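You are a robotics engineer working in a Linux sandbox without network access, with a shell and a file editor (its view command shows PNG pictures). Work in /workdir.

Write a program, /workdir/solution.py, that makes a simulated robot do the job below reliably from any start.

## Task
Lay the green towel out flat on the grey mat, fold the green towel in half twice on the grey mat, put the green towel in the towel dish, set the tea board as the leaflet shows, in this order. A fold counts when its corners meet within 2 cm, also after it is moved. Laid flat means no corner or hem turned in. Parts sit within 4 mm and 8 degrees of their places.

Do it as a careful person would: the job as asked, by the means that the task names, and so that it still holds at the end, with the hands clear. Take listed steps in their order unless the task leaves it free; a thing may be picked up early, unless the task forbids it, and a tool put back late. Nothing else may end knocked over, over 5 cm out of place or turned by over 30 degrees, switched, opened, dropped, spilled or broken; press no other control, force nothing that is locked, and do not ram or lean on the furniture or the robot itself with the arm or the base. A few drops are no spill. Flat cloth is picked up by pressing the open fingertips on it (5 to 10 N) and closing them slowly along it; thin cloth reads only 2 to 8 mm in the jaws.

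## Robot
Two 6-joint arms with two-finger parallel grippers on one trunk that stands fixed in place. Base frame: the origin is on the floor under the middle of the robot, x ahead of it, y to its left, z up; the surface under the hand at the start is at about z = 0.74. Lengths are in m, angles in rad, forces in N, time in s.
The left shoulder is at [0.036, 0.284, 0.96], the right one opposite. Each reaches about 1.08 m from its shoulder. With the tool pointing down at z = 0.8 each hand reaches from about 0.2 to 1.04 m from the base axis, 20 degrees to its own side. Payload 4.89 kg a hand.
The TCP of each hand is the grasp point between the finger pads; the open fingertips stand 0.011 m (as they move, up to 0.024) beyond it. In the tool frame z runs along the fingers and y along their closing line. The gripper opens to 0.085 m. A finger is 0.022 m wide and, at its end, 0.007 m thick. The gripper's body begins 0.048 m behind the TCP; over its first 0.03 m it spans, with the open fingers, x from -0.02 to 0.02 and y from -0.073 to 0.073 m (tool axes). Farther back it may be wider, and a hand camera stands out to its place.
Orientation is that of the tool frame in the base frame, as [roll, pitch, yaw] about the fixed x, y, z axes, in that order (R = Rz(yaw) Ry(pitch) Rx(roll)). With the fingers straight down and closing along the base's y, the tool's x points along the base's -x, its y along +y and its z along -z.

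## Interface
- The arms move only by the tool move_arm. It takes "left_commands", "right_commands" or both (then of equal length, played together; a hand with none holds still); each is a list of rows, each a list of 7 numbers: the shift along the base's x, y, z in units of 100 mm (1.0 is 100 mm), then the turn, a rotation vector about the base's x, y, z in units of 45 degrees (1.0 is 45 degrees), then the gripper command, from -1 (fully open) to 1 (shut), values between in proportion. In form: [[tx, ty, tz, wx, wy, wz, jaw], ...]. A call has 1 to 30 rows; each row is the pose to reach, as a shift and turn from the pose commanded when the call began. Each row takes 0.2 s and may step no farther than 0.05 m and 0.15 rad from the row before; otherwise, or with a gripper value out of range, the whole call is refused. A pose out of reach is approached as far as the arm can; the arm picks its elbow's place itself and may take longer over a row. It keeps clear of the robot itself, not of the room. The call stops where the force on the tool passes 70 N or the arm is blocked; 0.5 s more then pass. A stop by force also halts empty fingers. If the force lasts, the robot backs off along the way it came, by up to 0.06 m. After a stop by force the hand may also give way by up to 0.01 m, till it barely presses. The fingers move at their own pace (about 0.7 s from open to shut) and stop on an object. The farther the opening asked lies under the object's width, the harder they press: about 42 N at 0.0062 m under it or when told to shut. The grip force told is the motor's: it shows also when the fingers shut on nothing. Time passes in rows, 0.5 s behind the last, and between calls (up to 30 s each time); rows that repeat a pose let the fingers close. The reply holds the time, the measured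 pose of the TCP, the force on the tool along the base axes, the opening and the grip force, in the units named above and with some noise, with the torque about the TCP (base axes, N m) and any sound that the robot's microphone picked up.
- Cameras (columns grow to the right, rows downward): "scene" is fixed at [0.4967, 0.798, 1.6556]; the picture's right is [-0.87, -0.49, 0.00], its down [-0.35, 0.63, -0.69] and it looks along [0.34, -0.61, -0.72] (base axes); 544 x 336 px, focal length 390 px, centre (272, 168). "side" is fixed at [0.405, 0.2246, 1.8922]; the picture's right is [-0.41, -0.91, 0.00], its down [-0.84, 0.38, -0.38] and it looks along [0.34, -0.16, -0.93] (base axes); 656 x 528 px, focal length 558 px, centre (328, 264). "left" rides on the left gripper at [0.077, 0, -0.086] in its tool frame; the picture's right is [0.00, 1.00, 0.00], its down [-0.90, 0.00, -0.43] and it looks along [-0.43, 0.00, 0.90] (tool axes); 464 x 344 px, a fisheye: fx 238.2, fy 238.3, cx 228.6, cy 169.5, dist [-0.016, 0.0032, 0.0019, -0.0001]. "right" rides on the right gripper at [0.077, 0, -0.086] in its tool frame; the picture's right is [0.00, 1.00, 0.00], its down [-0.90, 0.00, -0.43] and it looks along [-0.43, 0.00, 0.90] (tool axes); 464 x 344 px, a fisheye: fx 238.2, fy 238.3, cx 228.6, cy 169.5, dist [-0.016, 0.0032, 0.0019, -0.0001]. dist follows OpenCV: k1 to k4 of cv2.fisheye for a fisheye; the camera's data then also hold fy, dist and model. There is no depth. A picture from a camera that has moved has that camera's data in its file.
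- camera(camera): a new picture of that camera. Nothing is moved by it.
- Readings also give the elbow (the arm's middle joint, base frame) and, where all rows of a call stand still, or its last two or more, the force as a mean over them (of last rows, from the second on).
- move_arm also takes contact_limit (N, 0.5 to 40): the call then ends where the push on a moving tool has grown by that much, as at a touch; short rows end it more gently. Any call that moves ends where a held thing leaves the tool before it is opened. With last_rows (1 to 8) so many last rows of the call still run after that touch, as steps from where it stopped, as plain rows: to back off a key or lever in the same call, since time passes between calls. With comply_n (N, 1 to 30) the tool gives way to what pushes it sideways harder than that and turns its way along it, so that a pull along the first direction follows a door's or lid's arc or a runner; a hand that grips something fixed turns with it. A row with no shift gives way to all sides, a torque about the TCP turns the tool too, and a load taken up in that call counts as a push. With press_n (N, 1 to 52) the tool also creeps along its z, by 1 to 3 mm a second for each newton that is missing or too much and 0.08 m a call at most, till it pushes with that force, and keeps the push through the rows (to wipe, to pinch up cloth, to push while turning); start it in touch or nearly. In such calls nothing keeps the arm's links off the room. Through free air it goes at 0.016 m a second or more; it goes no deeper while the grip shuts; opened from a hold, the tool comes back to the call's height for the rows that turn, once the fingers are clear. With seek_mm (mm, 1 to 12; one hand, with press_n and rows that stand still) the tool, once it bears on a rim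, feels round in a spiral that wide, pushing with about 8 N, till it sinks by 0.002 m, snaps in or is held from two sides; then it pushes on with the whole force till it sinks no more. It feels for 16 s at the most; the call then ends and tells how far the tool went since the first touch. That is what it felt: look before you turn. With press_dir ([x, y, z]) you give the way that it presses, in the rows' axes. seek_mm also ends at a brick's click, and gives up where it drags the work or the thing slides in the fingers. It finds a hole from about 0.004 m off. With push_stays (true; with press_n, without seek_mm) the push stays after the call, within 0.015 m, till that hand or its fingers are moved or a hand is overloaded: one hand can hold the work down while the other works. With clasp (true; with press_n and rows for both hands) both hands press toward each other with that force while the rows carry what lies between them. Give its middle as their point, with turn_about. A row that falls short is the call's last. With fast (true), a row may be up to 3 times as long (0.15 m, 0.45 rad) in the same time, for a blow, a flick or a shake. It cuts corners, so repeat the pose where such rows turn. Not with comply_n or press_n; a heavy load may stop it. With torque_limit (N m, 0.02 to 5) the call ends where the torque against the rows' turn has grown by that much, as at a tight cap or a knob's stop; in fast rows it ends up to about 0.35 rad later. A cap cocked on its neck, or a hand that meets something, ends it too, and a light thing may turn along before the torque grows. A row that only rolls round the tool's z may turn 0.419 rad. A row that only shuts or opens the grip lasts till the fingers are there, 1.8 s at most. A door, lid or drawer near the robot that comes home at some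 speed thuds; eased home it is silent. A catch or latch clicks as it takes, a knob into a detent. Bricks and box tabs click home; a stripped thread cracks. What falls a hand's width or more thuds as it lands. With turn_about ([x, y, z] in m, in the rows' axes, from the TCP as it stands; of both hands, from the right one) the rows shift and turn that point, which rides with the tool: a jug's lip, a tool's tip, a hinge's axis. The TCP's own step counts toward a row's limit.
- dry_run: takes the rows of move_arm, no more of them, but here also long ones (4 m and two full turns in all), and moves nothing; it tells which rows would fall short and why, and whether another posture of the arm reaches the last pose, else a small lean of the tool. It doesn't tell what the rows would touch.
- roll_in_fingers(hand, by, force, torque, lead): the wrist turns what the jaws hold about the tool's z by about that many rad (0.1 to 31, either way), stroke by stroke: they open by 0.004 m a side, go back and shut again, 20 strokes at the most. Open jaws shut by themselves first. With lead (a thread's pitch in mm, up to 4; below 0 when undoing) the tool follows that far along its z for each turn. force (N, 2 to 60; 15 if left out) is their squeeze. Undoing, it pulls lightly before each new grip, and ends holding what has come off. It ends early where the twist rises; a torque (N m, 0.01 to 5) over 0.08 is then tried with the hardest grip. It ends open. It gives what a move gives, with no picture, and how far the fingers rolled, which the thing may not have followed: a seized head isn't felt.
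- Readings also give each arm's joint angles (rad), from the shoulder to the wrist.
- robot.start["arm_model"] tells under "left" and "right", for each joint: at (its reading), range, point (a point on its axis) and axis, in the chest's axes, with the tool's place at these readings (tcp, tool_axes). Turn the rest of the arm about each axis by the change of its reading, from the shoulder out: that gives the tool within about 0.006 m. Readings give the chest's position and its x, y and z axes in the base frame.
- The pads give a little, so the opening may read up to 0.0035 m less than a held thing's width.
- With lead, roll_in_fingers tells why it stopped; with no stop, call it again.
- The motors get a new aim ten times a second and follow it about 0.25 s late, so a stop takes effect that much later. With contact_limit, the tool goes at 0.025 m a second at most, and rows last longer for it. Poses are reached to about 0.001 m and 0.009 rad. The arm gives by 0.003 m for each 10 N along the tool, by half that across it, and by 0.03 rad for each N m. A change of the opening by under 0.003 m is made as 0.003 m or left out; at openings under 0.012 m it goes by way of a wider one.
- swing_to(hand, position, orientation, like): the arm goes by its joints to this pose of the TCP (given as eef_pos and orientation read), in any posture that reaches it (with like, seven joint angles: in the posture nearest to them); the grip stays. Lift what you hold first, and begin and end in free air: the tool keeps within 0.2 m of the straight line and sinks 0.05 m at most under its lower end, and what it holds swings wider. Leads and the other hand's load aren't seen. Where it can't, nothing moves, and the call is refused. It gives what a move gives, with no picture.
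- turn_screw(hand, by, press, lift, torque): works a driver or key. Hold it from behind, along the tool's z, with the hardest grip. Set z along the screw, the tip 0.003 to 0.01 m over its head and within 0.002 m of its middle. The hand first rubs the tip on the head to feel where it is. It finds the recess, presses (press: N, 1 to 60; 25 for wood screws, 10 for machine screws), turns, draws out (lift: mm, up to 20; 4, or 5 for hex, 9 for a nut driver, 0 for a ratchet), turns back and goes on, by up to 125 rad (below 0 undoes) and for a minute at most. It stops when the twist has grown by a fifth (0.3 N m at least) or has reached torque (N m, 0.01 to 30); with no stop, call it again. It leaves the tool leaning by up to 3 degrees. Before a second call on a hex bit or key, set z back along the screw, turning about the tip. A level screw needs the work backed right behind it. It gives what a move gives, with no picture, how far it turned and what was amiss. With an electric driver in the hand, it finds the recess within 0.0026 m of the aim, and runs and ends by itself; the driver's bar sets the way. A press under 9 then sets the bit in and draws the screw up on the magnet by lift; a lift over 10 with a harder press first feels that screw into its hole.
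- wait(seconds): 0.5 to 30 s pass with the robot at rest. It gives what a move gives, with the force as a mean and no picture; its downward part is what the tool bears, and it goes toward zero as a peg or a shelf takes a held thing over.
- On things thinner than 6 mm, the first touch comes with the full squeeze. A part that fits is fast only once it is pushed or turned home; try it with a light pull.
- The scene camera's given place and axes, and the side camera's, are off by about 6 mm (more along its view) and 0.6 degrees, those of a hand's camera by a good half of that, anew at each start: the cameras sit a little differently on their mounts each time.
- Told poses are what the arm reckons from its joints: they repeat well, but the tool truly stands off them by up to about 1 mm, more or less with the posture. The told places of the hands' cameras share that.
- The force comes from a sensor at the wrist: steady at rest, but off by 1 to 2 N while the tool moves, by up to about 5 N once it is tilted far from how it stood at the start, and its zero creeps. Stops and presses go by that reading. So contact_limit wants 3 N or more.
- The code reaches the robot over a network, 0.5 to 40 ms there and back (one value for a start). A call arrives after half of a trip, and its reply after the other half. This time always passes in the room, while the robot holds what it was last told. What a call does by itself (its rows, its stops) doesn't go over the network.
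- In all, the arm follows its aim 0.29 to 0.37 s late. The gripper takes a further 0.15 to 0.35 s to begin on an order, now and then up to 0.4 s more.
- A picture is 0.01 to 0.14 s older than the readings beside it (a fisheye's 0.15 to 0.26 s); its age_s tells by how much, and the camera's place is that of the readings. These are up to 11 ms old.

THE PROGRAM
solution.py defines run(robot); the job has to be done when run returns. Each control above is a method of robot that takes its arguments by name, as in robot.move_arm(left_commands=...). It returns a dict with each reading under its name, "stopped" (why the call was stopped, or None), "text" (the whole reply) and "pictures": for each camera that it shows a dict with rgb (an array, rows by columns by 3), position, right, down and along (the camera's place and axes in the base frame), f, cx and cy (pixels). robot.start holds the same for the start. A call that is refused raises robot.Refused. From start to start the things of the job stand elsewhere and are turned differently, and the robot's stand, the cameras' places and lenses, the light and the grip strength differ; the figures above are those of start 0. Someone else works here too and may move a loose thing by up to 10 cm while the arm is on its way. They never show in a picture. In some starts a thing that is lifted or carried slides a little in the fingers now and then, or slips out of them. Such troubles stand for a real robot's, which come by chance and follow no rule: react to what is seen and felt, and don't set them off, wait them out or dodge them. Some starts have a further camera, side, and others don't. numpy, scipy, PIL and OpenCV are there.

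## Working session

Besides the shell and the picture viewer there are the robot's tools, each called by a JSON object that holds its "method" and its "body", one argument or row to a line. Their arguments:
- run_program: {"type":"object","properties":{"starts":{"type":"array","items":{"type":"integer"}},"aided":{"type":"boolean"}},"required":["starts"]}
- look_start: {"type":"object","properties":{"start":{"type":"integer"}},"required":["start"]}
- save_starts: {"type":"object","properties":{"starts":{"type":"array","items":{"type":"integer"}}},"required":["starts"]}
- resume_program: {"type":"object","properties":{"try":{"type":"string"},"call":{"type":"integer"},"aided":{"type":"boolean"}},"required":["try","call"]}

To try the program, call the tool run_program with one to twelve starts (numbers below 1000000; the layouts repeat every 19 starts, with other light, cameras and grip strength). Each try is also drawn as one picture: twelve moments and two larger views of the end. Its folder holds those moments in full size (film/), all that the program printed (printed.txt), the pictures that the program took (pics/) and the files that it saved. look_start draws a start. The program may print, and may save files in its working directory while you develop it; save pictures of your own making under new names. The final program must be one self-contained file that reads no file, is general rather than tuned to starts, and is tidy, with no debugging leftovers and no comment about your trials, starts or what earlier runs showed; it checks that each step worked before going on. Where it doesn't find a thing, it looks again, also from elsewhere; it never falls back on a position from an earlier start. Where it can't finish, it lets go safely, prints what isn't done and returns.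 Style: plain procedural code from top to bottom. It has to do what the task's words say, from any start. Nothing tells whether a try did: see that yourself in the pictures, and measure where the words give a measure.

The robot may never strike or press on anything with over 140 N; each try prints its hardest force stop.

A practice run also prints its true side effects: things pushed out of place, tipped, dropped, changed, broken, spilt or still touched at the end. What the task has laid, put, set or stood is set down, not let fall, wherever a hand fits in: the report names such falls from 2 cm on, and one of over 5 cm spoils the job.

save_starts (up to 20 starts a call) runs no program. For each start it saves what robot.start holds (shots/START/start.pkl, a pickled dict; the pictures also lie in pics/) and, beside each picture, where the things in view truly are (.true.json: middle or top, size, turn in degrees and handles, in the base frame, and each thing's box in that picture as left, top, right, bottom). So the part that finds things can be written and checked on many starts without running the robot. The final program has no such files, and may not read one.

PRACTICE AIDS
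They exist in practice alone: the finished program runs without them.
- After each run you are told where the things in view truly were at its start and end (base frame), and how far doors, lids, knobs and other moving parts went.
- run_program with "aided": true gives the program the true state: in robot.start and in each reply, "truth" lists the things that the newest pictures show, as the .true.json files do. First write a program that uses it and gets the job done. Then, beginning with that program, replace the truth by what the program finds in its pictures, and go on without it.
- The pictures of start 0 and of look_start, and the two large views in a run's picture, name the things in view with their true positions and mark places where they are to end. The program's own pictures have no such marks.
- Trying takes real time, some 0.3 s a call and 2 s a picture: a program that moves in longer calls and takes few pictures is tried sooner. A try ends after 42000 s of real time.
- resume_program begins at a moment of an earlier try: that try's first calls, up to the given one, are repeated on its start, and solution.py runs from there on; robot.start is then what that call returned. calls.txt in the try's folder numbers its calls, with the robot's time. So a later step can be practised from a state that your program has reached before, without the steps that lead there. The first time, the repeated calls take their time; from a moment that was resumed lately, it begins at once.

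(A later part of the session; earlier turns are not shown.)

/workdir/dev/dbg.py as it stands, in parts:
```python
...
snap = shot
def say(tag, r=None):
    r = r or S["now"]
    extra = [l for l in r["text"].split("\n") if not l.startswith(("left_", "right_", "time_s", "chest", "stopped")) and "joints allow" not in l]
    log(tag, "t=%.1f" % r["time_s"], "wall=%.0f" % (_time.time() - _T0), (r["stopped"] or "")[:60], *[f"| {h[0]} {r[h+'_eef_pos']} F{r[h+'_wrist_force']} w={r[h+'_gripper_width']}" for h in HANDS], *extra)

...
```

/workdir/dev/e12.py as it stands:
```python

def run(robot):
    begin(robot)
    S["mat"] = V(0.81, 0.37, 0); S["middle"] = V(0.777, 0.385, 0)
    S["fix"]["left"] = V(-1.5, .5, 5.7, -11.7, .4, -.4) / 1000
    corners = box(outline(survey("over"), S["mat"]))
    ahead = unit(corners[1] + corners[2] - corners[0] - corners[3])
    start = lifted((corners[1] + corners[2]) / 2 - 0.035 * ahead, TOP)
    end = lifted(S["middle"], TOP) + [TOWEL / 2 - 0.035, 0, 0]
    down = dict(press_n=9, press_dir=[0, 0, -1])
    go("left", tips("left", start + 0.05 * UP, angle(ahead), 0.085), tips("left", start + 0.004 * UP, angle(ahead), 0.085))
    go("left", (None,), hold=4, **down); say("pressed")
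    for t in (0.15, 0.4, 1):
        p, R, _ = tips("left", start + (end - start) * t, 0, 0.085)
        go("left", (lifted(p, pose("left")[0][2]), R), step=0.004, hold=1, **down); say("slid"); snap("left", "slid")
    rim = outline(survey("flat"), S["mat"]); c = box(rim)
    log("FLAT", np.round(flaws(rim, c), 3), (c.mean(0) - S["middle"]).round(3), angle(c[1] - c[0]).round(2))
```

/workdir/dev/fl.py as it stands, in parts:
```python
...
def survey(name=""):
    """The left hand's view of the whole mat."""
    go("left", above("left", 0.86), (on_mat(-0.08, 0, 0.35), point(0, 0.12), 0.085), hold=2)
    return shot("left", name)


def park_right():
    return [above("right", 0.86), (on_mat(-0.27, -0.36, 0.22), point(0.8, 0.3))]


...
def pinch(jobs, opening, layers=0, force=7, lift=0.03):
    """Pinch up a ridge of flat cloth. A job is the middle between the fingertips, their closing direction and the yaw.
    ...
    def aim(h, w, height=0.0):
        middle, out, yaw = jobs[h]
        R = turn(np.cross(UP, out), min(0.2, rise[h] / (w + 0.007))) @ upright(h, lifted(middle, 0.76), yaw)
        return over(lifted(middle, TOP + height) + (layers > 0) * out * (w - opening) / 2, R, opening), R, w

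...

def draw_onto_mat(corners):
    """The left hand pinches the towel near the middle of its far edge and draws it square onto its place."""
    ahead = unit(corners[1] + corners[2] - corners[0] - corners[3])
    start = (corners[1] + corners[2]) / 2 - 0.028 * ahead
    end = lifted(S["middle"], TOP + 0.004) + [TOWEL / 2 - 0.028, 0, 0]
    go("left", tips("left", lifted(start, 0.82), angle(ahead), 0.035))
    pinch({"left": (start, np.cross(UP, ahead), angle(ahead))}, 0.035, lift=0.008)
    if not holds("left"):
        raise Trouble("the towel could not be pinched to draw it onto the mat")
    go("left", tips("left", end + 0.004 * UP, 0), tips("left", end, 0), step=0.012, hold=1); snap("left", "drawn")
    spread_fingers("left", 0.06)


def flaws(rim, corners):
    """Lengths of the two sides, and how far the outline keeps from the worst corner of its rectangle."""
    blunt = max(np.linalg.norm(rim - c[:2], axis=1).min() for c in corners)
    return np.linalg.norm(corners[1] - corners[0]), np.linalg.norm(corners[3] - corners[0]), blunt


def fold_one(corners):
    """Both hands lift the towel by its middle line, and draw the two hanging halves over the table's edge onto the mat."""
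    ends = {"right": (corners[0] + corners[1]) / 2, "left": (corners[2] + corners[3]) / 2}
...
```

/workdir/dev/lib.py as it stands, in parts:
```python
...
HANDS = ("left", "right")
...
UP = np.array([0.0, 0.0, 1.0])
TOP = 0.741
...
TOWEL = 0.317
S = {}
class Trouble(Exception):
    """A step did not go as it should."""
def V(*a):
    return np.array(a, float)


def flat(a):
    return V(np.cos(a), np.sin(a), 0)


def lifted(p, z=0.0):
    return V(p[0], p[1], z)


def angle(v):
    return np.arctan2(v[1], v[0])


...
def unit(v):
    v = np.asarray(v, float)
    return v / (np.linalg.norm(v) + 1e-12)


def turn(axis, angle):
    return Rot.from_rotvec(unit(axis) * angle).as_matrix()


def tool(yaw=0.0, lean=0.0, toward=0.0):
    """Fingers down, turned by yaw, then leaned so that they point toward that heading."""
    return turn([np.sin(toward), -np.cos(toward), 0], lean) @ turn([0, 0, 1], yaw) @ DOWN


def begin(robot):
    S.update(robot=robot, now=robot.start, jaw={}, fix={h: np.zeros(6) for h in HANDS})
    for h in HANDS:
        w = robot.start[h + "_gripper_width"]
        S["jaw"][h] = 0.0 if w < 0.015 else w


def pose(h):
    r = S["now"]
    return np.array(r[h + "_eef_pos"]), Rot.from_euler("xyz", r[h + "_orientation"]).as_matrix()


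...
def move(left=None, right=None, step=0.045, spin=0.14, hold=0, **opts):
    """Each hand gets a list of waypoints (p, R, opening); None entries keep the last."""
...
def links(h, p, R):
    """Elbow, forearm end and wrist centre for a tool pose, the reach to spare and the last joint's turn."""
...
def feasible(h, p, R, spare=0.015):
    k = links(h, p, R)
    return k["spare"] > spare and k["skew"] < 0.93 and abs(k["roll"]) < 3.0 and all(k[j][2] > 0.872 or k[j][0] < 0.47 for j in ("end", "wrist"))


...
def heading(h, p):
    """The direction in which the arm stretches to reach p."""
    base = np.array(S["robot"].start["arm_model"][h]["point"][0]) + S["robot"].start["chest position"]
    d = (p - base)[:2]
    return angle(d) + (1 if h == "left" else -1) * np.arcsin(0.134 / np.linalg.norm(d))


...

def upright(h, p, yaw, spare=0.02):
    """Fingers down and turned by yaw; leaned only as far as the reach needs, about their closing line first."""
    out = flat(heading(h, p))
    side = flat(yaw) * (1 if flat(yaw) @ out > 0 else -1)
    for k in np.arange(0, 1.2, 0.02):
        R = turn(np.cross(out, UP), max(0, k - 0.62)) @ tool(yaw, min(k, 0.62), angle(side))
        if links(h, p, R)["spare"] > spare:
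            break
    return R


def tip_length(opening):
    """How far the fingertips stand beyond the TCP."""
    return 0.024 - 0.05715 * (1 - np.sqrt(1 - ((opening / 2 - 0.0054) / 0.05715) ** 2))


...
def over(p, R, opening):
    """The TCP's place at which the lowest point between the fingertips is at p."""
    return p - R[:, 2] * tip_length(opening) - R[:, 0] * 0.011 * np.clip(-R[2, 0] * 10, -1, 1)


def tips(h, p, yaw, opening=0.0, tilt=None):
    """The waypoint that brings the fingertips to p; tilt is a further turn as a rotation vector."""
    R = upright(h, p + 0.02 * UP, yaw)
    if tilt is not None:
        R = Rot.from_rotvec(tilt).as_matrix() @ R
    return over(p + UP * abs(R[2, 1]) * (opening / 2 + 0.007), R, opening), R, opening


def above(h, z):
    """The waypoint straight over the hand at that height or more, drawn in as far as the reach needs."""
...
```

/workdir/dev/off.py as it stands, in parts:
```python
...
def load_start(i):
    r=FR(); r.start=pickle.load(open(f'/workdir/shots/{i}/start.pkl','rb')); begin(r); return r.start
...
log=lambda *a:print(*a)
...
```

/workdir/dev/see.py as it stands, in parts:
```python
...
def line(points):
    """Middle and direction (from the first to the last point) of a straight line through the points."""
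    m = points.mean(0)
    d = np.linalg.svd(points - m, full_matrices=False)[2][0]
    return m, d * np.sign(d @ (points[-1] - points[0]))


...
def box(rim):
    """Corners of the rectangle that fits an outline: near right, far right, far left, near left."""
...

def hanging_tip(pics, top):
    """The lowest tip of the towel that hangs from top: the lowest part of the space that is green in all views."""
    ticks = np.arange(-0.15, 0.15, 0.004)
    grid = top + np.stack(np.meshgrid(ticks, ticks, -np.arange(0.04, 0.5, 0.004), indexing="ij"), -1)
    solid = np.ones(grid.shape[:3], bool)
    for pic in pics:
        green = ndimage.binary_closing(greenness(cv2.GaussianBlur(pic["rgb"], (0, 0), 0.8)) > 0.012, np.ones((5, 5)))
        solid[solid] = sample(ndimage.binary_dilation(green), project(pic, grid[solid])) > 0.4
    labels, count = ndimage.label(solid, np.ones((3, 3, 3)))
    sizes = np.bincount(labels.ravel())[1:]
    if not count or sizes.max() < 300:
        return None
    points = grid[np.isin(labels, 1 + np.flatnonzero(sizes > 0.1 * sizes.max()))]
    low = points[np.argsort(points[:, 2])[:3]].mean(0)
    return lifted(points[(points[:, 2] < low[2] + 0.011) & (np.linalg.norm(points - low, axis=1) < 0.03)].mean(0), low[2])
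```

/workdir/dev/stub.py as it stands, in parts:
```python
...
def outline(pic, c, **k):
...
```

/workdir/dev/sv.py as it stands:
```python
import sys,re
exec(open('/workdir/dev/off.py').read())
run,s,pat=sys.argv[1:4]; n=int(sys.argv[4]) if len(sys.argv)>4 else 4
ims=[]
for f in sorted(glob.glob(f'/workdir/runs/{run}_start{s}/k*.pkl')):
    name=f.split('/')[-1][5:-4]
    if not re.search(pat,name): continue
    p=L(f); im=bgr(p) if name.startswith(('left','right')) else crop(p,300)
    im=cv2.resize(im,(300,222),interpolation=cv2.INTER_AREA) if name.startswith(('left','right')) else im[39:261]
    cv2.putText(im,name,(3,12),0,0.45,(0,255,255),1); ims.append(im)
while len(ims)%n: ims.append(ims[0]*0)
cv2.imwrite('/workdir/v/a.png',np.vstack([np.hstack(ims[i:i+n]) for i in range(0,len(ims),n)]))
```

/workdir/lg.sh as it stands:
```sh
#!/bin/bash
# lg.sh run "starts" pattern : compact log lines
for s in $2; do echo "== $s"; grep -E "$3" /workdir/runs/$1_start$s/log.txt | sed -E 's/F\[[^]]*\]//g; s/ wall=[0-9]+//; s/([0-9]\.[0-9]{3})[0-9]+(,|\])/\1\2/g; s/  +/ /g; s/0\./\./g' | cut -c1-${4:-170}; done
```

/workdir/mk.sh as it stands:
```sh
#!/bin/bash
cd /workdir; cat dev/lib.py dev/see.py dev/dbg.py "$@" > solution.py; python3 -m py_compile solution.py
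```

```bash
cd /workdir && ./lg.sh 018 0 "towel|FLAT|share|RESULT" 200; grep -E "^(slid|pressed)" runs/018_start0/log.txt | cut -c1-100
```

```text
== 0
 towel over open .63 own [[.743, .196, .742], [.761, .513, .743], [.552, .515, .619], [.554, .218, .604]] top .747 spread .392 k1
 towel slid open .69 own [[.769, .199, .742], [.771, .517, .742], [.556, .507, .633], [.565, .212, .63]] top .751 spread .390 k2
 towel slid open .79 own [[.816, .206, .742], [.795, .519, .742], [.558, .517, .68], [.562, .214, .678]] top .763 spread .409 k3
 towel slid open .94 own [[.925, .222, .742], [.865, .52, .743], [.612, .532, .743], [.611, .228, .742]] top .76 spread .441 k4
 towel flat open .88 own [[.939, .241, .742], [.915, .483, .743], [.632, .54, .743], [.624, .232, .742]] top .777 spread .429 k5
FLAT [.315 .294 .052] [ .004 -.003 . ] -.04
pressed t=140.3 wall=10  | l [0.7229, 0.3589, 0.7524] F[-1.9, -0.1, 10.0] w=0.0858 | r [0.5387, 0.00
slid t=142.6 wall=19  | l [0.7481, 0.3623, 0.7523] F[-7.6, -0.4, 9.8] w=0.0858 | r [0.5386, 0.0087, 
slid t=145.9 wall=32  | l [0.7943, 0.369, 0.7525] F[-7.4, -1.5, 10.3] w=0.0858 | r [0.5385, 0.0087, 
slid t=152.2 wall=55  | l [0.9015, 0.3853, 0.7525] F[-6.3, -0.9, 8.2] w=0.0858 | r [0.5386, 0.0087, 
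```

```bash
cd /workdir && python3 - <<'E'
s=open('dev/fl.py').read()
a=s.index("def draw_onto_mat(corners)"); b=s.index("def flaws(")
s=s[:a]+'''def draw_onto_mat(corners):
    """Both hands press on the towel at its far corners and draw it, kept taut, square onto its place."""
    ahead = unit(corners[1] + corners[2] - corners[0] - corners[3])
    ways = {}
    for h, corner, side in (("left", corners[2], 1), ("right", corners[1], -1)):
        end = lifted(S["middle"], TOP) + (TOWEL / 2 - 0.018) * V(1, side, 0)
        start = lifted(corner, TOP) - 0.018 * (ahead + side * np.cross(UP, ahead))
        yaw = heading(h, end) - 2.75 if h == "right" else 0.0
        while not feasible(h, *tips(h, end, yaw)[:2]) or (h == "right" and end[0] > S.get("limit", 9)):
            start, end = start - 0.004 * ahead, end - [0.004, 0, 0]
        log("draw", h, start.round(3), end.round(3))
        ways[h] = [tips(h, start + (end - start) * t, yaw) for t in np.linspace(0, 1, 5)]
    move(**{h: [(way[0][0] + z * UP, *way[0][1:]) for z in (0.1, 0.005)] for h, way in ways.items()}, hold=1)
    down = dict(press_n=8, press_dir=[0, 0, -1])
    move(left=(None,), right=(None,), hold=4, **down); say("pressed")
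    for k in range(4):
        move(**{h: (pose(h)[0] * UP + way[k + 1][0] - way[k][0] * UP, way[k + 1][1]) for h, way in ways.items()}, step=0.005, **down); say("slid"); snap("left", "slid")
    move(left=above("left", 0.86), right=park_right())


'''+s[b:]
open('dev/fl.py','w').write(s)
open('dev/e12.py','w').write('''
def run(robot):
    begin(robot)
    S["mat"] = V(0.81, 0.37, 0); S["middle"] = V(0.77, 0.37, 0); S["limit"] = 0.83
    S["fix"]["left"] = V(-1.5, .5, 5.7, -11.7, .4, -.4) / 1000
    rim = outline(survey("over"), S["mat"])
    draw_onto_mat(box(rim))
    rim = outline(survey("flat"), S["mat"]); c = box(rim)
    log("FLAT", np.round(flaws(rim, c), 3), (c.mean(0) - S["middle"]).round(3), angle(c[1] - c[0]).round(2))
''')
E
./mk.sh dev/fl.py dev/e12.py; python3 - <<'E'
exec(open('/workdir/dev/off.py').read())
st=load_start(0)
for p in (V(.65,.22,.741),V(.83,.22,.741),V(.88,.22,.741),V(.83,.29,.741),V(.86,.24,.741),V(.9,.12,.741)):
    for off in (-2.75,2.75):
        q,R,_=tips('right',p,heading('right',V(.85,.23,0))+off); k=links('right',q,R); print(p[:2],off,'lean %.2f spare %.3f roll %.2f'%(np.arccos(-R[2,2]),k['spare'],k['roll']),k['end'].round(3))
E
```

```text
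[0.65 0.22] -2.75 lean 0.00 spare 0.056 roll -2.86 [0.655 0.053 1.007]
[0.65 0.22] 2.75 lean 0.00 spare 0.056 roll 2.64 [0.655 0.053 1.007]
[0.83 0.22] -2.75 lean 0.46 spare 0.021 roll -2.75 [ 0.753 -0.029  0.943]
[0.83 0.22] 2.75 lean 0.56 spare 0.024 roll 2.75 [0.706 0.039 0.923]
[0.88 0.22] -2.75 lean 0.77 spare 0.030 roll -2.74 [ 0.759 -0.069  0.874]
[0.88 0.22] 2.75 lean 1.16 spare 0.026 roll 2.81 [0.694 0.012 0.768]
[0.83 0.29] -2.75 lean 0.87 spare 0.033 roll -2.83 [ 0.717 -0.007  0.847]
[0.83 0.29] 2.75 lean 1.15 spare 0.016 roll 2.73 [0.659 0.078 0.772]
[0.86 0.24] -2.75 lean 0.73 spare 0.029 roll -2.77 [ 0.75  -0.046  0.882]
[0.86 0.24] 2.75 lean 1.15 spare 0.028 roll 2.78 [0.679 0.031 0.769]
[0.9  0.12] -2.75 lean 0.48 spare 0.024 roll -2.62 [ 0.798 -0.13   0.942]
[0.9  0.12] 2.75 lean 0.50 spare 0.024 roll 2.87 [ 0.766 -0.059  0.933]
```

{"method": "resume_program", "body": {
  "try": "runs/016_start0",
  "call": 75,
  "aided": true
}}

```text
start 0: the program ran to its end; ended at 163 s after 15 calls; force stops 0; side effects: none; picture: runs/019_start0/film.png
truly, at the start (base frame, m): green towel middle [0.973, -0.197, 0.758], its own corners [[0.983, -0.15, 0.741], [1.053, -0.249, 0.766], [0.984, -0.303, 0.741], [0.864, -0.089, 0.741]], 32% lying open; grey mat top [0.81, 0.37, 0.741], turned -90.0 degrees; towel dish top [0.885, 0.027, 0.744], turned -90.0 degrees; tea board middle [0.643, 0.024, 0.75], turned 92.0 degrees; clay teapot middle [0.761, -0.162, 0.766], turned -94.0 degrees; tea strainer middle [0.716, -0.289, 0.759], turned -172.0 degrees; teapot lid middle [0.779, -0.257, 0.756], turned -94.0 degrees; tasting cup middle [0.653, -0.111, 0.757], turned 87.0 degrees; tasting cup middle [0.642, -0.185, 0.757], turned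 -84.0 degrees; tasting cup middle [0.64, -0.26, 0.757], turned -64.0 degrees; leaflet middle [0.57, -0.447, 0.873], turned 0.0 degrees; brown sugar jar middle [0.605, -0.605, 0.807], turned 0.0 degrees; syrup stand middle [0.77, -0.65, 0.764], turned 0.0 degrees; pump collar middle [0.495, -0.63, 0.755], turned 0.0 degrees; honey jar middle [0.935, -0.605, 0.807], turned 0.0 degrees
truly, at the end (base frame, m): green towel middle [0.687, 0.32, 0.741], its own corners [[0.849, 0.234, 0.742], [0.754, 0.509, 0.743], [0.545, 0.383, 0.659], [0.637, 0.119, 0.741]], 77% lying open; grey mat top [0.81, 0.37, 0.741], turned -90.0 degrees; towel dish top [0.885, 0.027, 0.744], turned -90.0 degrees; tea board middle [0.643, 0.024, 0.75], turned 92.0 degrees; clay teapot middle [0.761, -0.162, 0.766], turned -94.0 degrees; tea strainer middle [0.716, -0.289, 0.759], turned -172.0 degrees; teapot lid middle [0.779, -0.257, 0.756], turned -94.0 degrees; tasting cup middle [0.653, -0.111, 0.757], turned 87.0 degrees; tasting cup middle [0.642, -0.185, 0.757], turned -84.0 degrees; tasting cup middle [0.64, -0.26, 0.757], turned -64.0 degrees; towel dish middle [0.885, 0.027, 0.75], turned -90.0 degrees; red staff t-shirt middle [0.787, 0.693, 0.786], its own corners (two of the hem, then the upper outer ends) [[0.829, 0.792, 0.742], [0.811, 0.76, 0.741], [0.747, 0.79, 0.77], [0.761, 0.79, 0.744]], the middle of its top edge [0.765, 0.635, 0.818], 12% lying open
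```

```bash
cd /workdir && ./lg.sh 019 0 "towel|FLAT|draw" 200; grep -E "^(slid|pressed)" runs/019_start0/log.txt | cut -c1-150
```

```text
== 0
 towel over open .63 own [[.743, .196, .742], [.761, .513, .743], [.552, .515, .619], [.554, .218, .604]] top .747 spread .392 k1
draw left [.742 .495 .741] [.911 .51 .741]
draw right [.654 .223 .741] [.826 .229 .741]
 towel slid open .64 own [[.744, .195, .742], [.767, .514, .743], [.562, .504, .627], [.576, .193, .648]] top .77 spread .385 k2
 towel slid open .66 own [[.766, .206, .743], [.76, .514, .743], [.548, .461, .624], [.559, .16, .705]] top .77 spread .409 k3
 towel slid open .72 own [[.812, .23, .742], [.755, .514, .743], [.548, .418, .635], [.584, .136, .741]] top .77 spread .415 k4
 towel slid open .77 own [[.849, .234, .742], [.754, .509, .743], [.544, .383, .659], [.636, .119, .741]] top .767 spread .407 k5
 towel flat open .77 own [[.849, .234, .742], [.754, .509, .743], [.545, .383, .659], [.637, .119, .741]] top .767 spread .407 k6
FLAT [.25 .317 .069] [-.093 -.05 . ] .38
pressed t=143.8 wall=16  | l [0.7425, 0.4962, 0.766] F[1.0, 0.5, 8.2] w=0.0 | r [0.6535, 0.2229, 0.7664] F[-2.2, -2.5, 9.1] w=0.0
slid t=146.3 wall=27  | l [0.7829, 0.4983, 0.7644] F[-3.3, -0.5, 4.4] w=0.0 | r [0.697, 0.2266, 0.7664] F[-5.7, -0.5, 7.6] w=0.0
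slid t=149.0 wall=39  | l [0.8261, 0.5031, 0.7645] F[-5.5, 0.2, 6.6] w=0.0 | r [0.7436, 0.2317, 0.7674] F[-6.1, -0.7, 8.6] w=0.0
slid t=151.6 wall=50  | l [0.8686, 0.507, 0.7643] F[-5.9, -0.4, 6.9] w=0.0 | r [0.7863, 0.231, 0.7683] F[-5.3, -0.1, 7.4] w=0.0
slid t=154.1 wall=61  | l [0.9093, 0.5102, 0.7643] F[-7.9, -0.6, 9.4] w=0.0 | r [0.8255, 0.228, 0.7685] F[-6.0, 0.5, 8.6] w=0.0
```

```bash
cd /workdir
python3 - <<'E'
s=open('dev/lib.py').read()
a=s.index("def upright("); b=s.index("def tip_length(")
s=s[:a]+'''def upright(h, p, yaw, level=0.62):
    """Fingers down and turned by yaw; leaned only as far as the reach needs, up to level about their closing line."""
    out = flat(heading(h, p))
    side = flat(yaw) * (1 if flat(yaw) @ out > 0 else -1)
    for k in np.arange(0, 1.2, 0.02):
        R = turn(np.cross(out, UP), max(0, k - level)) @ tool(yaw, min(k, level), angle(side))
        if links(h, over(p, R, 0.0), R)["spare"] > 0.016:
            break
    return R


'''+s[b:]
s=s.replace('''def tips(h, p, yaw, opening=0.0, tilt=None):''','''def tips(h, p, yaw, opening=0.0, tilt=None, level=0.62):''').replace("R = upright(h, p + 0.02 * UP, yaw)","R = upright(h, p, yaw, level)")
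open('dev/lib.py','w').write(s)
s=open('dev/fl.py').read()
s=s.replace("upright(h, lifted(middle, 0.76), yaw)","upright(h, lifted(middle, TOP), yaw)")
a=s.index("def draw_onto_mat(corners)"); b=s.index("def flaws(")
s=s[:a]+'''def draw_onto_mat(corners):
    """Both hands pinch the towel at its far corners and draw it, kept taut, onto the mat.

    Where the right hand's reach ends early, the left one goes on and turns the towel, so that it still comes to lie on the mat.
    """
    ahead = unit(corners[1] + corners[2] - corners[0] - corners[3])
    grips = {h: corners[k] - 0.029 * ahead - 0.02 * side * np.cross(UP, ahead) for h, k, side in (("left", 2, 1), ("right", 1, -1))}
    yaw, span = angle(ahead) - np.pi / 2, np.linalg.norm(grips["left"] - grips["right"])
    move(**{h: tips(h, lifted(p, 0.84), yaw, 0.036) for h, p in grips.items()})
    pinch({h: (p, ahead, yaw) for h, p in grips.items()}, 0.036, lift=0.012)
    if not all(map(holds, HANDS)):
        raise Trouble("the towel's far corners could not be pinched")
    end, skew = V(S["mat"][0] + 0.105, S["hem"] + 0.02, TOP + 0.004), 0.0
    while not feasible("right", *tips("right", end, -np.pi / 2 - skew, level=0)[:2]) or end[0] > S.get("limit", 9):
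        end[0] -= 0.004
        skew = np.clip(6.5 * (S["mat"][0] + 0.085 - end[0]), 0, 0.42)
    log("draw", end.round(3), skew)

    def both(t, height, opening=0.0):
        p, turned = lifted(grips["right"] * (1 - t) + end * t, TOP + height), yaw * (1 - t) - (np.pi / 2 + skew) * t
        return {"left": tips("left", p - span * flat(turned), turned, opening), "right": tips("right", p, turned, opening, level=0)}

    way = [both(t, height) for t, height in ((0.15, 0.025), (0.5, 0.025), (0.85, 0.02), (1, 0.004))]
    move(**{h: [w[h] for w in way] for h in HANDS}, step=0.015, hold=1); snap("left", "drawn")
    move(**both(1, 0.003, 0.036), hold=4); snap("left", "opened")
    move(left=above("left", 0.86), right=park_right())


'''+s[b:]
open('dev/fl.py','w').write(s)
s=open('dev/e12.py').read().replace('S["limit"] = 0.83','S["limit"] = 0.82; S["hem"] = 0.175')
open('dev/e12.py','w').write(s)
E
./mk.sh dev/fl.py dev/e12.py; python3 - <<'E'
exec(open('/workdir/dev/off.py').read())
st=load_start(0)
for y,sk in ((.09,0),(.19,0),(.22,0),(.24,.1),(.29,.42)):
    x=.92
    while not feasible('right',*tips('right',V(x,y,.745),-np.pi/2-sk,level=0)[:2]): x-=.002
    q,R,_=tips('right',V(x,y,.745),-np.pi/2-sk,level=0); k=links('right',q,R); print(y,round(x,3),'lean %.2f spare %.3f roll %.2f'%(np.arccos(-R[2,2]),k['spare'],k['roll']),k['end'].round(3))
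E
```

```text
0.09 0.92 lean 0.40 spare 0.016 roll -1.98 [ 0.794 -0.099  0.955]
0.19 0.92 lean 0.76 spare 0.017 roll -2.07 [ 0.758 -0.038  0.877]
0.22 0.898 lean 0.76 spare 0.017 roll -2.10 [ 0.744 -0.014  0.877]
0.24 0.884 lean 0.78 spare 0.017 roll -2.23 [0.735 0.001 0.872]
0.29 0.84 lean 0.78 spare 0.017 roll -2.61 [0.709 0.041 0.873]
```

{"method": "resume_program", "body": {
  "try": "runs/016_start0",
  "call": 75,
  "aided": true
}}

```text
start 0: the program crashed; ended at 147 s after 9 calls; force stops 0; side effects: tea cloth is still touched; picture: runs/020_start0/film.png
truly, at the start (base frame, m): green towel middle [0.973, -0.197, 0.758], its own corners [[0.983, -0.15, 0.741], [1.053, -0.249, 0.766], [0.984, -0.303, 0.741], [0.864, -0.089, 0.741]], 32% lying open; grey mat top [0.81, 0.37, 0.741], turned -90.0 degrees; towel dish top [0.885, 0.027, 0.744], turned -90.0 degrees; tea board middle [0.643, 0.024, 0.75], turned 92.0 degrees; clay teapot middle [0.761, -0.162, 0.766], turned -94.0 degrees; tea strainer middle [0.716, -0.289, 0.759], turned -172.0 degrees; teapot lid middle [0.779, -0.257, 0.756], turned -94.0 degrees; tasting cup middle [0.653, -0.111, 0.757], turned 87.0 degrees; tasting cup middle [0.642, -0.185, 0.757], turned -84.0 degrees; tasting cup middle [0.64, -0.26, 0.757], turned -64.0 degrees; leaflet middle [0.57, -0.447, 0.873], turned 0.0 degrees; brown sugar jar middle [0.605, -0.605, 0.807], turned 0.0 degrees; syrup stand middle [0.77, -0.65, 0.764], turned 0.0 degrees; pump collar middle [0.495, -0.63, 0.755], turned 0.0 degrees; honey jar middle [0.935, -0.605, 0.807], turned 0.0 degrees
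truly, at the end (base frame, m): green towel middle [0.624, 0.361, 0.713], its own corners [[0.743, 0.195, 0.742], [0.761, 0.513, 0.742], [0.551, 0.515, 0.62], [0.555, 0.218, 0.604]], 63% lying open; grey mat top [0.81, 0.37, 0.741], turned -90.0 degrees; towel dish top [0.885, 0.027, 0.744], turned -90.0 degrees; tea board middle [0.643, 0.024, 0.75], turned 92.0 degrees; clay teapot middle [0.761, -0.162, 0.766], turned -94.0 degrees; tea strainer middle [0.716, -0.289, 0.759], turned -172.0 degrees; teapot lid middle [0.779, -0.257, 0.756], turned -94.0 degrees; tasting cup middle [0.653, -0.111, 0.757], turned 87.0 degrees; tasting cup middle [0.642, -0.185, 0.757], turned -84.0 degrees; tasting cup middle [0.64, -0.26, 0.757], turned -64.0 degrees; red staff t-shirt middle [0.787, 0.693, 0.786], its own corners (two of the hem, then the upper outer ends) [[0.829, 0.792, 0.742], [0.811, 0.76, 0.741], [0.747, 0.79, 0.77], [0.761, 0.79, 0.744]], the middle of its top edge [0.765, 0.635, 0.818], 12% lying open; towel dish middle [0.885, 0.027, 0.75], turned -90.0 degrees
Traceback (most recent call last):
  File "solution.py", line 840, in run
    draw_onto_mat(box(rim))
    ~~~~~~~~~~~~~^^^^^^^^^^
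  File "solution.py", line 732, in draw_onto_mat
    pinch({h: (p, ahead, yaw) for h, p in grips.items()}, 0.036, lift=0.012)
    ~~~~~^^^^^^^^^^^^^^^^^^^^^^^^^^^^^^^^^^^^^^^^^^^^^^^^^^^^^^^^^^^^^^^^^^^
  File "solution.py", line 530, in pinch
    move(**{h: [(aim(h, w)[0] + shift[h], *aim(h, w)[1:]) for w in np.linspace(opening, 0, 11)[1:]] for h in jobs}, hold=2, **down)
    ~~~~^^^^^^^^^^^^^^^^^^^^^^^^^^^^^^^^^^^^^^^^^^^^^^^^^^^^^^^^^^^^^^^^^^^^^^^^^^^^^^^^^^^^^^^^^^^^^^^^^^^^^^^^^^^^^^^^^^^^^^^^^^^
  File "solution.py", line 113, in move
    raise Trouble("a place is out of the " + h + " arm's reach")
<run_path>.Trouble: a place is out of the right arm's reach
```

```bash
cd /workdir && ./lg.sh 020 0 "towel|FLAT|draw|share|RES|INF" 200; rm -f v/a.png; python3 dev/sv.py 020 0 "pressed|lifted|drawn|opened|flat" 4
```

```text
== 0
 towel over open .63 own [[.743, .196, .742], [.761, .513, .743], [.552, .515, .619], [.554, .218, .604]] top .747 spread .392 k1
 share l -.60 F6.9 rise.0 z.7425 lean.01 r -1.03 F8.0 rise.0 z.7440 lean.14
 share l .77 F6.3 rise.4 z.7426 lean.01 r -1.17 F6.1 rise.6 z.7439 lean.14
 share l .53 F8.2 rise-.1 z.7425 lean.00 r -.09 F6.2 rise1.2 z.7435 lean.14
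 towel pressed open .63 own [[.743, .195, .742], [.761, .513, .742], [.551, .515, .62], [.555, .218, .604]] top .747 spread .393 k2
 towel pressed open .63 own [[.743, .195, .742], [.761, .513, .742], [.551, .515, .62], [.555, .218, .604]] top .747 spread .393 k3
INFEASIBLE right [.73 .231 .766] {'end': [.746, .03, 1.005], 'wrist': [.756, .197, 1.004], 'spare': -.005, 'roll': -2.174, 'skew': .178}
```

View /workdir/v/a.png

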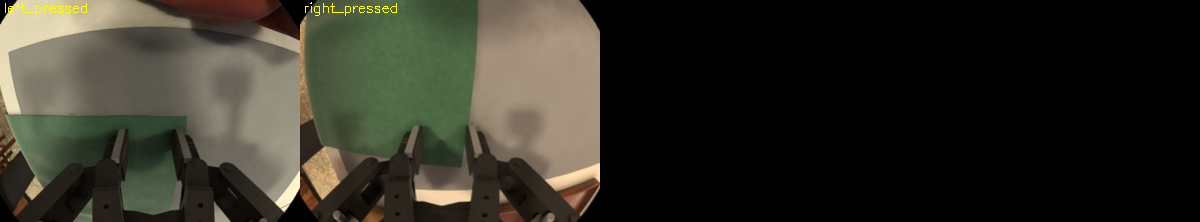

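```bash
cd /workdir && python3 - <<'E'
s=open('dev/lib.py').read()
s=s.replace("def upright(h, p, yaw, level=0.62):","def upright(h, p, yaw, level=0.62, spare=0.016):").replace('''R)["spare"] > 0.016:''','''R)["spare"] > spare:''')
open('dev/lib.py','w').write(s)
s=open('dev/fl.py').read()
s=s.replace("min(0.2, rise[h] / (w + 0.007))) @ upright(h, lifted(middle, TOP), yaw)","min(0.2, rise[h] / ((w if layers else opening) + 0.007))) @ upright(h, lifted(middle, TOP), yaw, spare=0.03)")
open('dev/fl.py','w').write(s)
s=open('dev/see.py').read()
s=s.replace("def hanging_tip(",'''def extremes(rim):
    """The outline's own four corners, in the order of box."""
    corners = box(rim)
    ahead = angle(corners[1] - corners[0])
    return np.array([lifted(rim[np.argmax(rim @ flat(ahead + (k - 1.5) * np.pi / 2)[:2])]) for k in range(4)])


def hanging_tip(''')
open('dev/see.py','w').write(s)
s=open('dev/e12.py').read().replace("draw_onto_mat(box(rim))","draw_onto_mat(extremes(rim))")
open('dev/e12.py','w').write(s)
E
./mk.sh dev/fl.py dev/e12.py
```

```text
(no output)
```

{"method": "resume_program", "body": {
  "try": "runs/016_start0",
  "call": 75,
  "aided": true
}}

```text
start 0: the program ran to its end; ended at 165 s after 18 calls; force stops 0; side effects: none; picture: runs/021_start0/film.png
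truly, at the start (base frame, m): green towel middle [0.973, -0.197, 0.758], its own corners [[0.983, -0.15, 0.741], [1.053, -0.249, 0.766], [0.984, -0.303, 0.741], [0.864, -0.089, 0.741]], 32% lying open; grey mat top [0.81, 0.37, 0.741], turned -90.0 degrees; towel dish top [0.885, 0.027, 0.744], turned -90.0 degrees; tea board middle [0.643, 0.024, 0.75], turned 92.0 degrees; clay teapot middle [0.761, -0.162, 0.766], turned -94.0 degrees; tea strainer middle [0.716, -0.289, 0.759], turned -172.0 degrees; teapot lid middle [0.779, -0.257, 0.756], turned -94.0 degrees; tasting cup middle [0.653, -0.111, 0.757], turned 87.0 degrees; tasting cup middle [0.642, -0.185, 0.757], turned -84.0 degrees; tasting cup middle [0.64, -0.26, 0.757], turned -64.0 degrees; leaflet middle [0.57, -0.447, 0.873], turned 0.0 degrees; brown sugar jar middle [0.605, -0.605, 0.807], turned 0.0 degrees; syrup stand middle [0.77, -0.65, 0.764], turned 0.0 degrees; pump collar middle [0.495, -0.63, 0.755], turned 0.0 degrees; honey jar middle [0.935, -0.605, 0.807], turned 0.0 degrees
truly, at the end (base frame, m): green towel middle [0.768, 0.365, 0.744], its own corners [[0.831, 0.172, 0.742], [0.926, 0.468, 0.742], [0.689, 0.567, 0.745], [0.565, 0.277, 0.741]], 90% lying open; grey mat top [0.81, 0.37, 0.741], turned -90.0 degrees; towel dish top [0.885, 0.027, 0.744], turned -90.0 degrees; tea board middle [0.643, 0.024, 0.75], turned 92.0 degrees; clay teapot middle [0.761, -0.162, 0.766], turned -94.0 degrees; tea strainer middle [0.716, -0.289, 0.759], turned -172.0 degrees; teapot lid middle [0.779, -0.257, 0.756], turned -94.0 degrees; tasting cup middle [0.653, -0.111, 0.757], turned 87.0 degrees; tasting cup middle [0.642, -0.185, 0.757], turned -84.0 degrees; tasting cup middle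 [0.64, -0.26, 0.757], turned -64.0 degrees; towel dish middle [0.885, 0.027, 0.75], turned -90.0 degrees; red staff t-shirt middle [0.787, 0.693, 0.786], its own corners (two of the hem, then the upper outer ends) [[0.829, 0.792, 0.742], [0.811, 0.76, 0.741], [0.747, 0.79, 0.77], [0.761, 0.79, 0.744]], the middle of its top edge [0.765, 0.635, 0.818], 12% lying open
```

```bash
cd /workdir && ./lg.sh 021 0 "towel|FLAT|draw|share|RES|INF" 200; rm -f v/a.png; python3 dev/sv.py 021 0 "lifted|drawn|opened|flat" 3
```

```text
== 0
 towel over open .63 own [[.743, .196, .742], [.761, .513, .743], [.552, .515, .619], [.554, .218, .604]] top .747 spread .392 k1
 share l .10 F6.6 rise.0 z.7425 lean.00 r -.28 F6.8 rise.0 z.7439 lean.14
 towel pressed open .63 own [[.743, .195, .742], [.761, .513, .742], [.551, .515, .62], [.555, .218, .604]] top .747 spread .393 k2
 towel pressed open .63 own [[.743, .195, .742], [.761, .513, .742], [.551, .515, .62], [.555, .218, .604]] top .747 spread .393 k3
RESULT 0 {'l': .002, 'r': .0026}
 towel lifted open .59 own [[.727, .197, .742], [.743, .513, .742], [.548, .523, .636], [.565, .213, .619]] top .767 spread .387 k4
 towel lifted open .59 own [[.727, .197, .742], [.743, .513, .742], [.548, .523, .636], [.565, .213, .619]] top .767 spread .387 k5
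draw [.819 .195 .745] .42
 towel drawn open .89 own [[.828, .17, .742], [.926, .468, .742], [.689, .567, .744], [.564, .278, .741]] top .769 spread .421 k6
 towel opened open .9 own [[.831, .172, .742], [.926, .468, .742], [.689, .567, .745], [.565, .277, .741]] top .77 spread .420 k7
 towel flat open .9 own [[.831, .172, .742], [.926, .468, .742], [.689, .567, .745], [.565, .277, .741]] top .77 spread .420 k8
FLAT [.29 .314 .005] [-.011 -.002 . ] -.41
```

View /workdir/v/a.png

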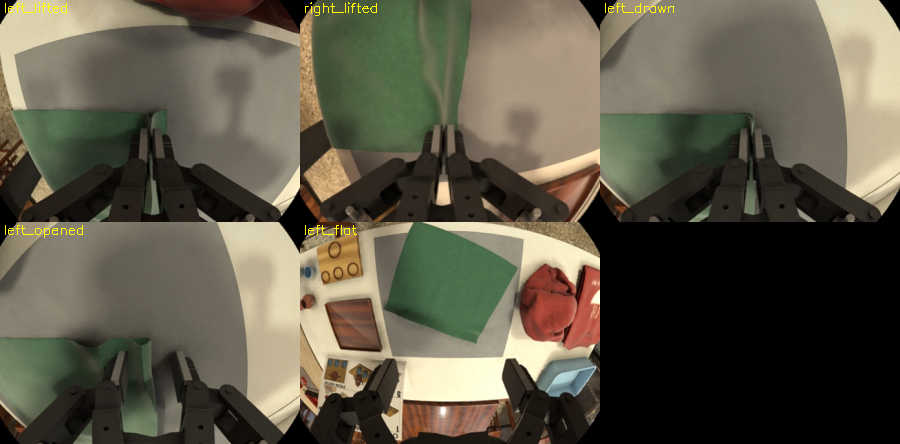

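```bash
cd /workdir
grep -n "def lay_sheet\|def lay_flat\|def lay" -A32 dev/old/cl.py | sed -n '30,90p' | cut -c1-190
```

```text
73-    return R
74-
75-def angle(v): return np.arctan2(v[1], v[0])
76-def wrap(a): return (a + np.pi) % (2 * np.pi) - np.pi
--
108:def lay_sheet(my, w, a):
109-    e, fwd = flat(1.36), flat(1.36 - np.pi / 2)
110-    pic = survey(my, "triangle")
111-    vs = vertices(outline(pic, (0.81, my)))
112-    B = max(vs, key=lambda v: v["p"] @ fwd[:2])
113-    u = -X3(B["before"])
114-    side = np.cross(UP, u)
115-    q = X3(B["p"]) - u * 0.014 + side * a
116-    nip({"left": (q, -side, across("left", X3(q, 0.76), side))}, w)
117-    y = my - 0.155 - 0.4 * max(0, my - 0.37)
118-    xe = 0.95
119-    while not feasible("right", V(xe, y, 0.785), point(0.75, 0.76, -np.pi / 2), 0.012): xe -= 0.005
120-    def both(x, z, d):
121-        pr, pl = V(x, y, z + 0.015), V(x - 0.015, y + d, z)
122-        return (pl, tool(np.pi / 2, 0.0 if x < 0.8 else 0.1, 0)), (pr, point(0.75, 0.76 + 2 * max(0, z - 0.8), -np.pi / 2 - 2 * max(0, z - 0.8)))
123-    d = min(0.285, np.linalg.norm((pose("left")[0] - pose("right")[0])[:2]) - 0.005)
124-    l0, r0 = both(0.49, 1.03, d)
125-    move(left=[(pose("left")[0] + [0, 0, 0.25],), l0], right=[(pose("right")[0] + [0, 0, 0.23],), r0])
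126-    stretch(0.04)
127-    d = (pose("left")[0] - pose("right")[0])[1] - 0.006
128-    snap("side", "sheet")
129-    way = [both(x, z, d) for x, z in ((0.5, 0.96), (0.66, 0.88), (0.76, 0.80), (xe - 0.02, 0.772), (xe, 0.77))]
130-    move(left=[w[0] for w in way], right=[w[1] for w in way], step=0.03); say("laid")
131-    p, R = pose("right")
132-    go("right", (None, None, 0.025), (None,), (None,), (p - 0.05 * R[:, 2] + [0, 0, 0.005],), (V(0.62, my - 0.33, 0.98), point(0.8, 0.4, -0.8)))
133-    unnip({"left": flat(0)}, w)
134-    return survey(my, "flat")
135-
136-def box(rim):
137-    """Corners of the outline's bounding rectangle: near-right, far-right, far-left, near-left."""
138-    c = cv2.boxPoints(cv2.minAreaRect((rim * 1000).astype(np.float32))).astype(float) / 1000
139-    m = c.mean(0)
140-    return np.array([X3(c[np.argmax((c - m) @ d)]) for d in ([-1, -1], [1, -1], [1, 1], [-1, 1])])
```

```bash
cd /workdir && grep -n "def unnip" -A14 dev/old/cl.py | cut -c1-190; python3 - <<'E'
import pickle,glob
for s in (0,1,5,6,12):
    for f in sorted(glob.glob(f'runs/008_start{s}/k*flat.pkl')):
        p=pickle.load(open(f,'rb')); t=[t for t in p['truth'] if t['name']=='green towel'][0]; print(s,t['own_corners'],t['lies_open'],t['top_z'])
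E
```

```text
103:def unnip(jobs, w, force=4):
104-    move(**{h: [(None,)] for h in jobs}, hold=2, press_n=force, press_dir=[0, 0, -1]); say("set down")
105-    move(**{h: [(pose(h)[0] + jobs[h] * w / 2 * t, None, w * t) for t in np.arange(1, 9) / 8] for h in jobs}, hold=2, press_n=force, press_dir=[0, 0, -1]); say("opened")
106-
107-SIDE = 0.317
108-def lay_sheet(my, w, a):
109-    e, fwd = flat(1.36), flat(1.36 - np.pi / 2)
110-    pic = survey(my, "triangle")
111-    vs = vertices(outline(pic, (0.81, my)))
112-    B = max(vs, key=lambda v: v["p"] @ fwd[:2])
113-    u = -X3(B["before"])
114-    side = np.cross(UP, u)
115-    q = X3(B["p"]) - u * 0.014 + side * a
116-    nip({"left": (q, -side, across("left", X3(q, 0.76), side))}, w)
117-    y = my - 0.155 - 0.4 * max(0, my - 0.37)
0 [[0.603, 0.147, 0.741], [0.917, 0.185, 0.742], [0.67, 0.23, 0.742], [0.593, 0.451, 0.741]] 0.64 0.779
6 [[0.886, 0.066, 0.744], [0.998, 0.344, 0.765], [0.728, 0.487, 0.742], [0.599, 0.197, 0.742]] 0.99 0.765
12 [[0.853, 0.255, 0.742], [1.015, 0.512, 0.742], [0.766, 0.693, 0.749], [0.592, 0.434, 0.741]] 1.0 0.757
```

```bash
cd /workdir && python3 - <<'E'
s=open('dev/fl.py').read()
a=s.index("    way = [both(t, height) for t, height in ((0.15"); b=s.index("def flaws(")
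s=s[:a]+'''    way = [both(t, height) for t, height in ((0.1, 0.03), (0.5, 0.035), (1, 0.045))]
    move(**{h: [w[h] for w in way] for h in HANDS}, step=0.015, hold=1); snap("left", "drawn")
    move(**both(1, 0.05, 0.04), hold=4); snap("left", "opened")
    move(left=above("left", 0.86), right=park_right())


'''+s[b:]
s=s.replace("0.036, lift=0.012)","0.036, lift=0.02)")
open('dev/fl.py','w').write(s)
E
./mk.sh dev/fl.py dev/e12.py
```

```text
(no output)
```

{"method": "resume_program", "body": {
  "try": "runs/016_start0",
  "call": 75,
  "aided": true
}}

```text
start 0: the program ran to its end; ended at 167 s after 18 calls; force stops 0; side effects: none; picture: runs/022_start0/film.png
truly, at the start (base frame, m): green towel middle [0.973, -0.197, 0.758], its own corners [[0.983, -0.15, 0.741], [1.053, -0.249, 0.766], [0.984, -0.303, 0.741], [0.864, -0.089, 0.741]], 32% lying open; grey mat top [0.81, 0.37, 0.741], turned -90.0 degrees; towel dish top [0.885, 0.027, 0.744], turned -90.0 degrees; tea board middle [0.643, 0.024, 0.75], turned 92.0 degrees; clay teapot middle [0.761, -0.162, 0.766], turned -94.0 degrees; tea strainer middle [0.716, -0.289, 0.759], turned -172.0 degrees; teapot lid middle [0.779, -0.257, 0.756], turned -94.0 degrees; tasting cup middle [0.653, -0.111, 0.757], turned 87.0 degrees; tasting cup middle [0.642, -0.185, 0.757], turned -84.0 degrees; tasting cup middle [0.64, -0.26, 0.757], turned -64.0 degrees; leaflet middle [0.57, -0.447, 0.873], turned 0.0 degrees; brown sugar jar middle [0.605, -0.605, 0.807], turned 0.0 degrees; syrup stand middle [0.77, -0.65, 0.764], turned 0.0 degrees; pump collar middle [0.495, -0.63, 0.755], turned 0.0 degrees; honey jar middle [0.935, -0.605, 0.807], turned 0.0 degrees
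truly, at the end (base frame, m): green towel middle [0.779, 0.361, 0.744], its own corners [[0.823, 0.176, 0.742], [0.951, 0.462, 0.742], [0.693, 0.561, 0.744], [0.577, 0.27, 0.741]], 91% lying open; grey mat top [0.81, 0.37, 0.741], turned -90.0 degrees; towel dish top [0.885, 0.027, 0.744], turned -90.0 degrees; tea board middle [0.643, 0.024, 0.75], turned 92.0 degrees; clay teapot middle [0.761, -0.162, 0.766], turned -94.0 degrees; tea strainer middle [0.716, -0.289, 0.759], turned -172.0 degrees; teapot lid middle [0.779, -0.257, 0.756], turned -94.0 degrees; tasting cup middle [0.653, -0.111, 0.757], turned 87.0 degrees; tasting cup middle [0.642, -0.185, 0.757], turned -84.0 degrees; tasting cup middle [0.64, -0.26, 0.757], turned -64.0 degrees; towel dish middle [0.885, 0.027, 0.75], turned -90.0 degrees; red staff t-shirt middle [0.787, 0.693, 0.786], its own corners (two of the hem, then the upper outer ends) [[0.829, 0.792, 0.742], [0.811, 0.76, 0.741], [0.747, 0.79, 0.77], [0.761, 0.79, 0.744]], the middle of its top edge [0.765, 0.635, 0.818], 12% lying open
```

```bash
cd /workdir && ./lg.sh 022 0 "towel (dr|op|fl)|FLAT|draw|RES|INF" 200; rm -f v/a.png; python3 dev/sv.py 022 0 "drawn|opened|flat" 3
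```

```text
== 0
RESULT 0 {'l': .002, 'r': .0019}
draw [.819 .195 .745] .42
 towel drawn open .86 own [[.827, .172, .777], [.945, .463, .771], [.693, .561, .744], [.575, .27, .741]] top .804 spread .418 k6
 towel opened open .91 own [[.823, .176, .742], [.951, .462, .742], [.693, .561, .744], [.577, .27, .741]] top .771 spread .420 k7
 towel flat open .91 own [[.823, .176, .742], [.951, .462, .742], [.693, .561, .744], [.577, .27, .741]] top .771 spread .420 k8
FLAT [.291 .316 .006] [-.001 -.006 . ] -.38
```

View /workdir/v/a.png

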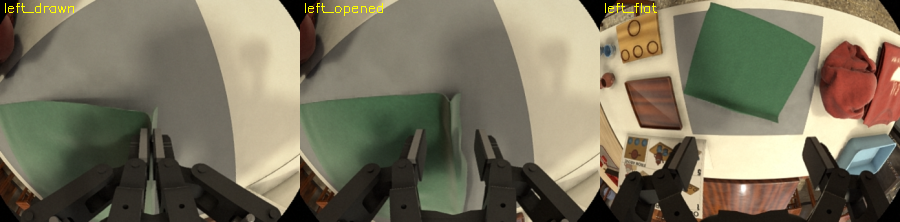

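```bash
cd /workdir
python3 - <<'E'
s=open('dev/fl.py').read()
a=s.index("def draw_onto_mat(corners)"); b=s.index("def flaws(")
s=s[:a]+'''def draw_onto_mat(corners):
    """Both hands press on the towel near its far corners and draw it, kept taut, onto the mat.

    Where the right hand's reach ends early, the left one goes on and turns the towel, so that it still comes to lie on the mat.
    """
    across = unit(corners[2] - corners[1])
    start = corners[1] - 0.04 * np.cross(across, UP) + 0.028 * across
    span = np.linalg.norm(corners[2] - corners[1]) - 0.056
    end, skew = V(S["mat"][0] + 0.09, S["hem"] + 0.028, TOP), 0.0
    while not feasible("right", *tips("right", end, -np.pi / 2 - skew, level=0)[:2]) or end[0] > S.get("limit", 9):
        end[0] -= 0.004
        skew = np.clip(6.5 * (S["mat"][0] + 0.075 - end[0]), 0, 0.42)
    log("draw", end.round(3), skew)

    def both(t, height=0.0):
        p, turned = lifted(start * (1 - t) + end * t, TOP + height), angle(-across) * (1 - t) - (np.pi / 2 + skew) * t
        return {"left": tips("left", p - (span + 0.004 * t) * flat(turned), turned), "right": tips("right", p, turned, level=0)}

    move(**{h: [both(0, 0.1)[h], both(0, 0.004)[h]] for h in HANDS}, hold=1)
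    down = dict(press_n=9, press_dir=[0, 0, -1])
    move(left=(None,), right=(None,), hold=4, **down); say("pressed")
    for t in np.arange(4) / 4:
        a, b = both(t), both(t + 0.25)
        move(**{h: (b[h][0] + (pose(h)[0] - a[h][0]) * UP, b[h][1]) for h in HANDS}, step=0.005, **down); say("slid"); snap("left", "slid")
    move(left=above("left", 0.86), right=park_right())


'''+s[b:]
open('dev/fl.py','w').write(s)
E
./mk.sh dev/fl.py dev/e12.py
```

```text
(no output)
```

{"method": "resume_program", "body": {
  "try": "runs/016_start0",
  "call": 75,
  "aided": true
}}

```text
start 0: the program ran to its end; ended at 164 s after 15 calls; force stops 0; side effects: none; picture: runs/023_start0/film.png
truly, at the start (base frame, m): green towel middle [0.973, -0.197, 0.758], its own corners [[0.983, -0.15, 0.741], [1.053, -0.249, 0.766], [0.984, -0.303, 0.741], [0.864, -0.089, 0.741]], 32% lying open; grey mat top [0.81, 0.37, 0.741], turned -90.0 degrees; towel dish top [0.885, 0.027, 0.744], turned -90.0 degrees; tea board middle [0.643, 0.024, 0.75], turned 92.0 degrees; clay teapot middle [0.761, -0.162, 0.766], turned -94.0 degrees; tea strainer middle [0.716, -0.289, 0.759], turned -172.0 degrees; teapot lid middle [0.779, -0.257, 0.756], turned -94.0 degrees; tasting cup middle [0.653, -0.111, 0.757], turned 87.0 degrees; tasting cup middle [0.642, -0.185, 0.757], turned -84.0 degrees; tasting cup middle [0.64, -0.26, 0.757], turned -64.0 degrees; leaflet middle [0.57, -0.447, 0.873], turned 0.0 degrees; brown sugar jar middle [0.605, -0.605, 0.807], turned 0.0 degrees; syrup stand middle [0.77, -0.65, 0.764], turned 0.0 degrees; pump collar middle [0.495, -0.63, 0.755], turned 0.0 degrees; honey jar middle [0.935, -0.605, 0.807], turned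 0.0 degrees
truly, at the end (base frame, m): green towel middle [0.669, 0.303, 0.736], its own corners [[0.862, 0.195, 0.742], [0.767, 0.496, 0.743], [0.549, 0.404, 0.645], [0.56, 0.115, 0.738]], 85% lying open; grey mat top [0.81, 0.37, 0.741], turned -90.0 degrees; towel dish top [0.885, 0.027, 0.744], turned -90.0 degrees; tea board middle [0.643, 0.024, 0.75], turned 92.0 degrees; clay teapot middle [0.761, -0.162, 0.766], turned -94.0 degrees; tea strainer middle [0.716, -0.289, 0.759], turned -172.0 degrees; teapot lid middle [0.779, -0.257, 0.756], turned -94.0 degrees; tasting cup middle [0.653, -0.111, 0.757], turned 87.0 degrees; tasting cup middle [0.642, -0.185, 0.757], turned -84.0 degrees; tasting cup middle [0.64, -0.26, 0.757], turned -64.0 degrees; towel dish middle [0.885, 0.027, 0.75], turned -90.0 degrees; red staff t-shirt middle [0.787, 0.693, 0.786], its own corners (two of the hem, then the upper outer ends) [[0.829, 0.792, 0.742], [0.811, 0.76, 0.741], [0.747, 0.79, 0.77], [0.761, 0.79, 0.744]], the middle of its top edge [0.765, 0.635, 0.818], 12% lying open
```

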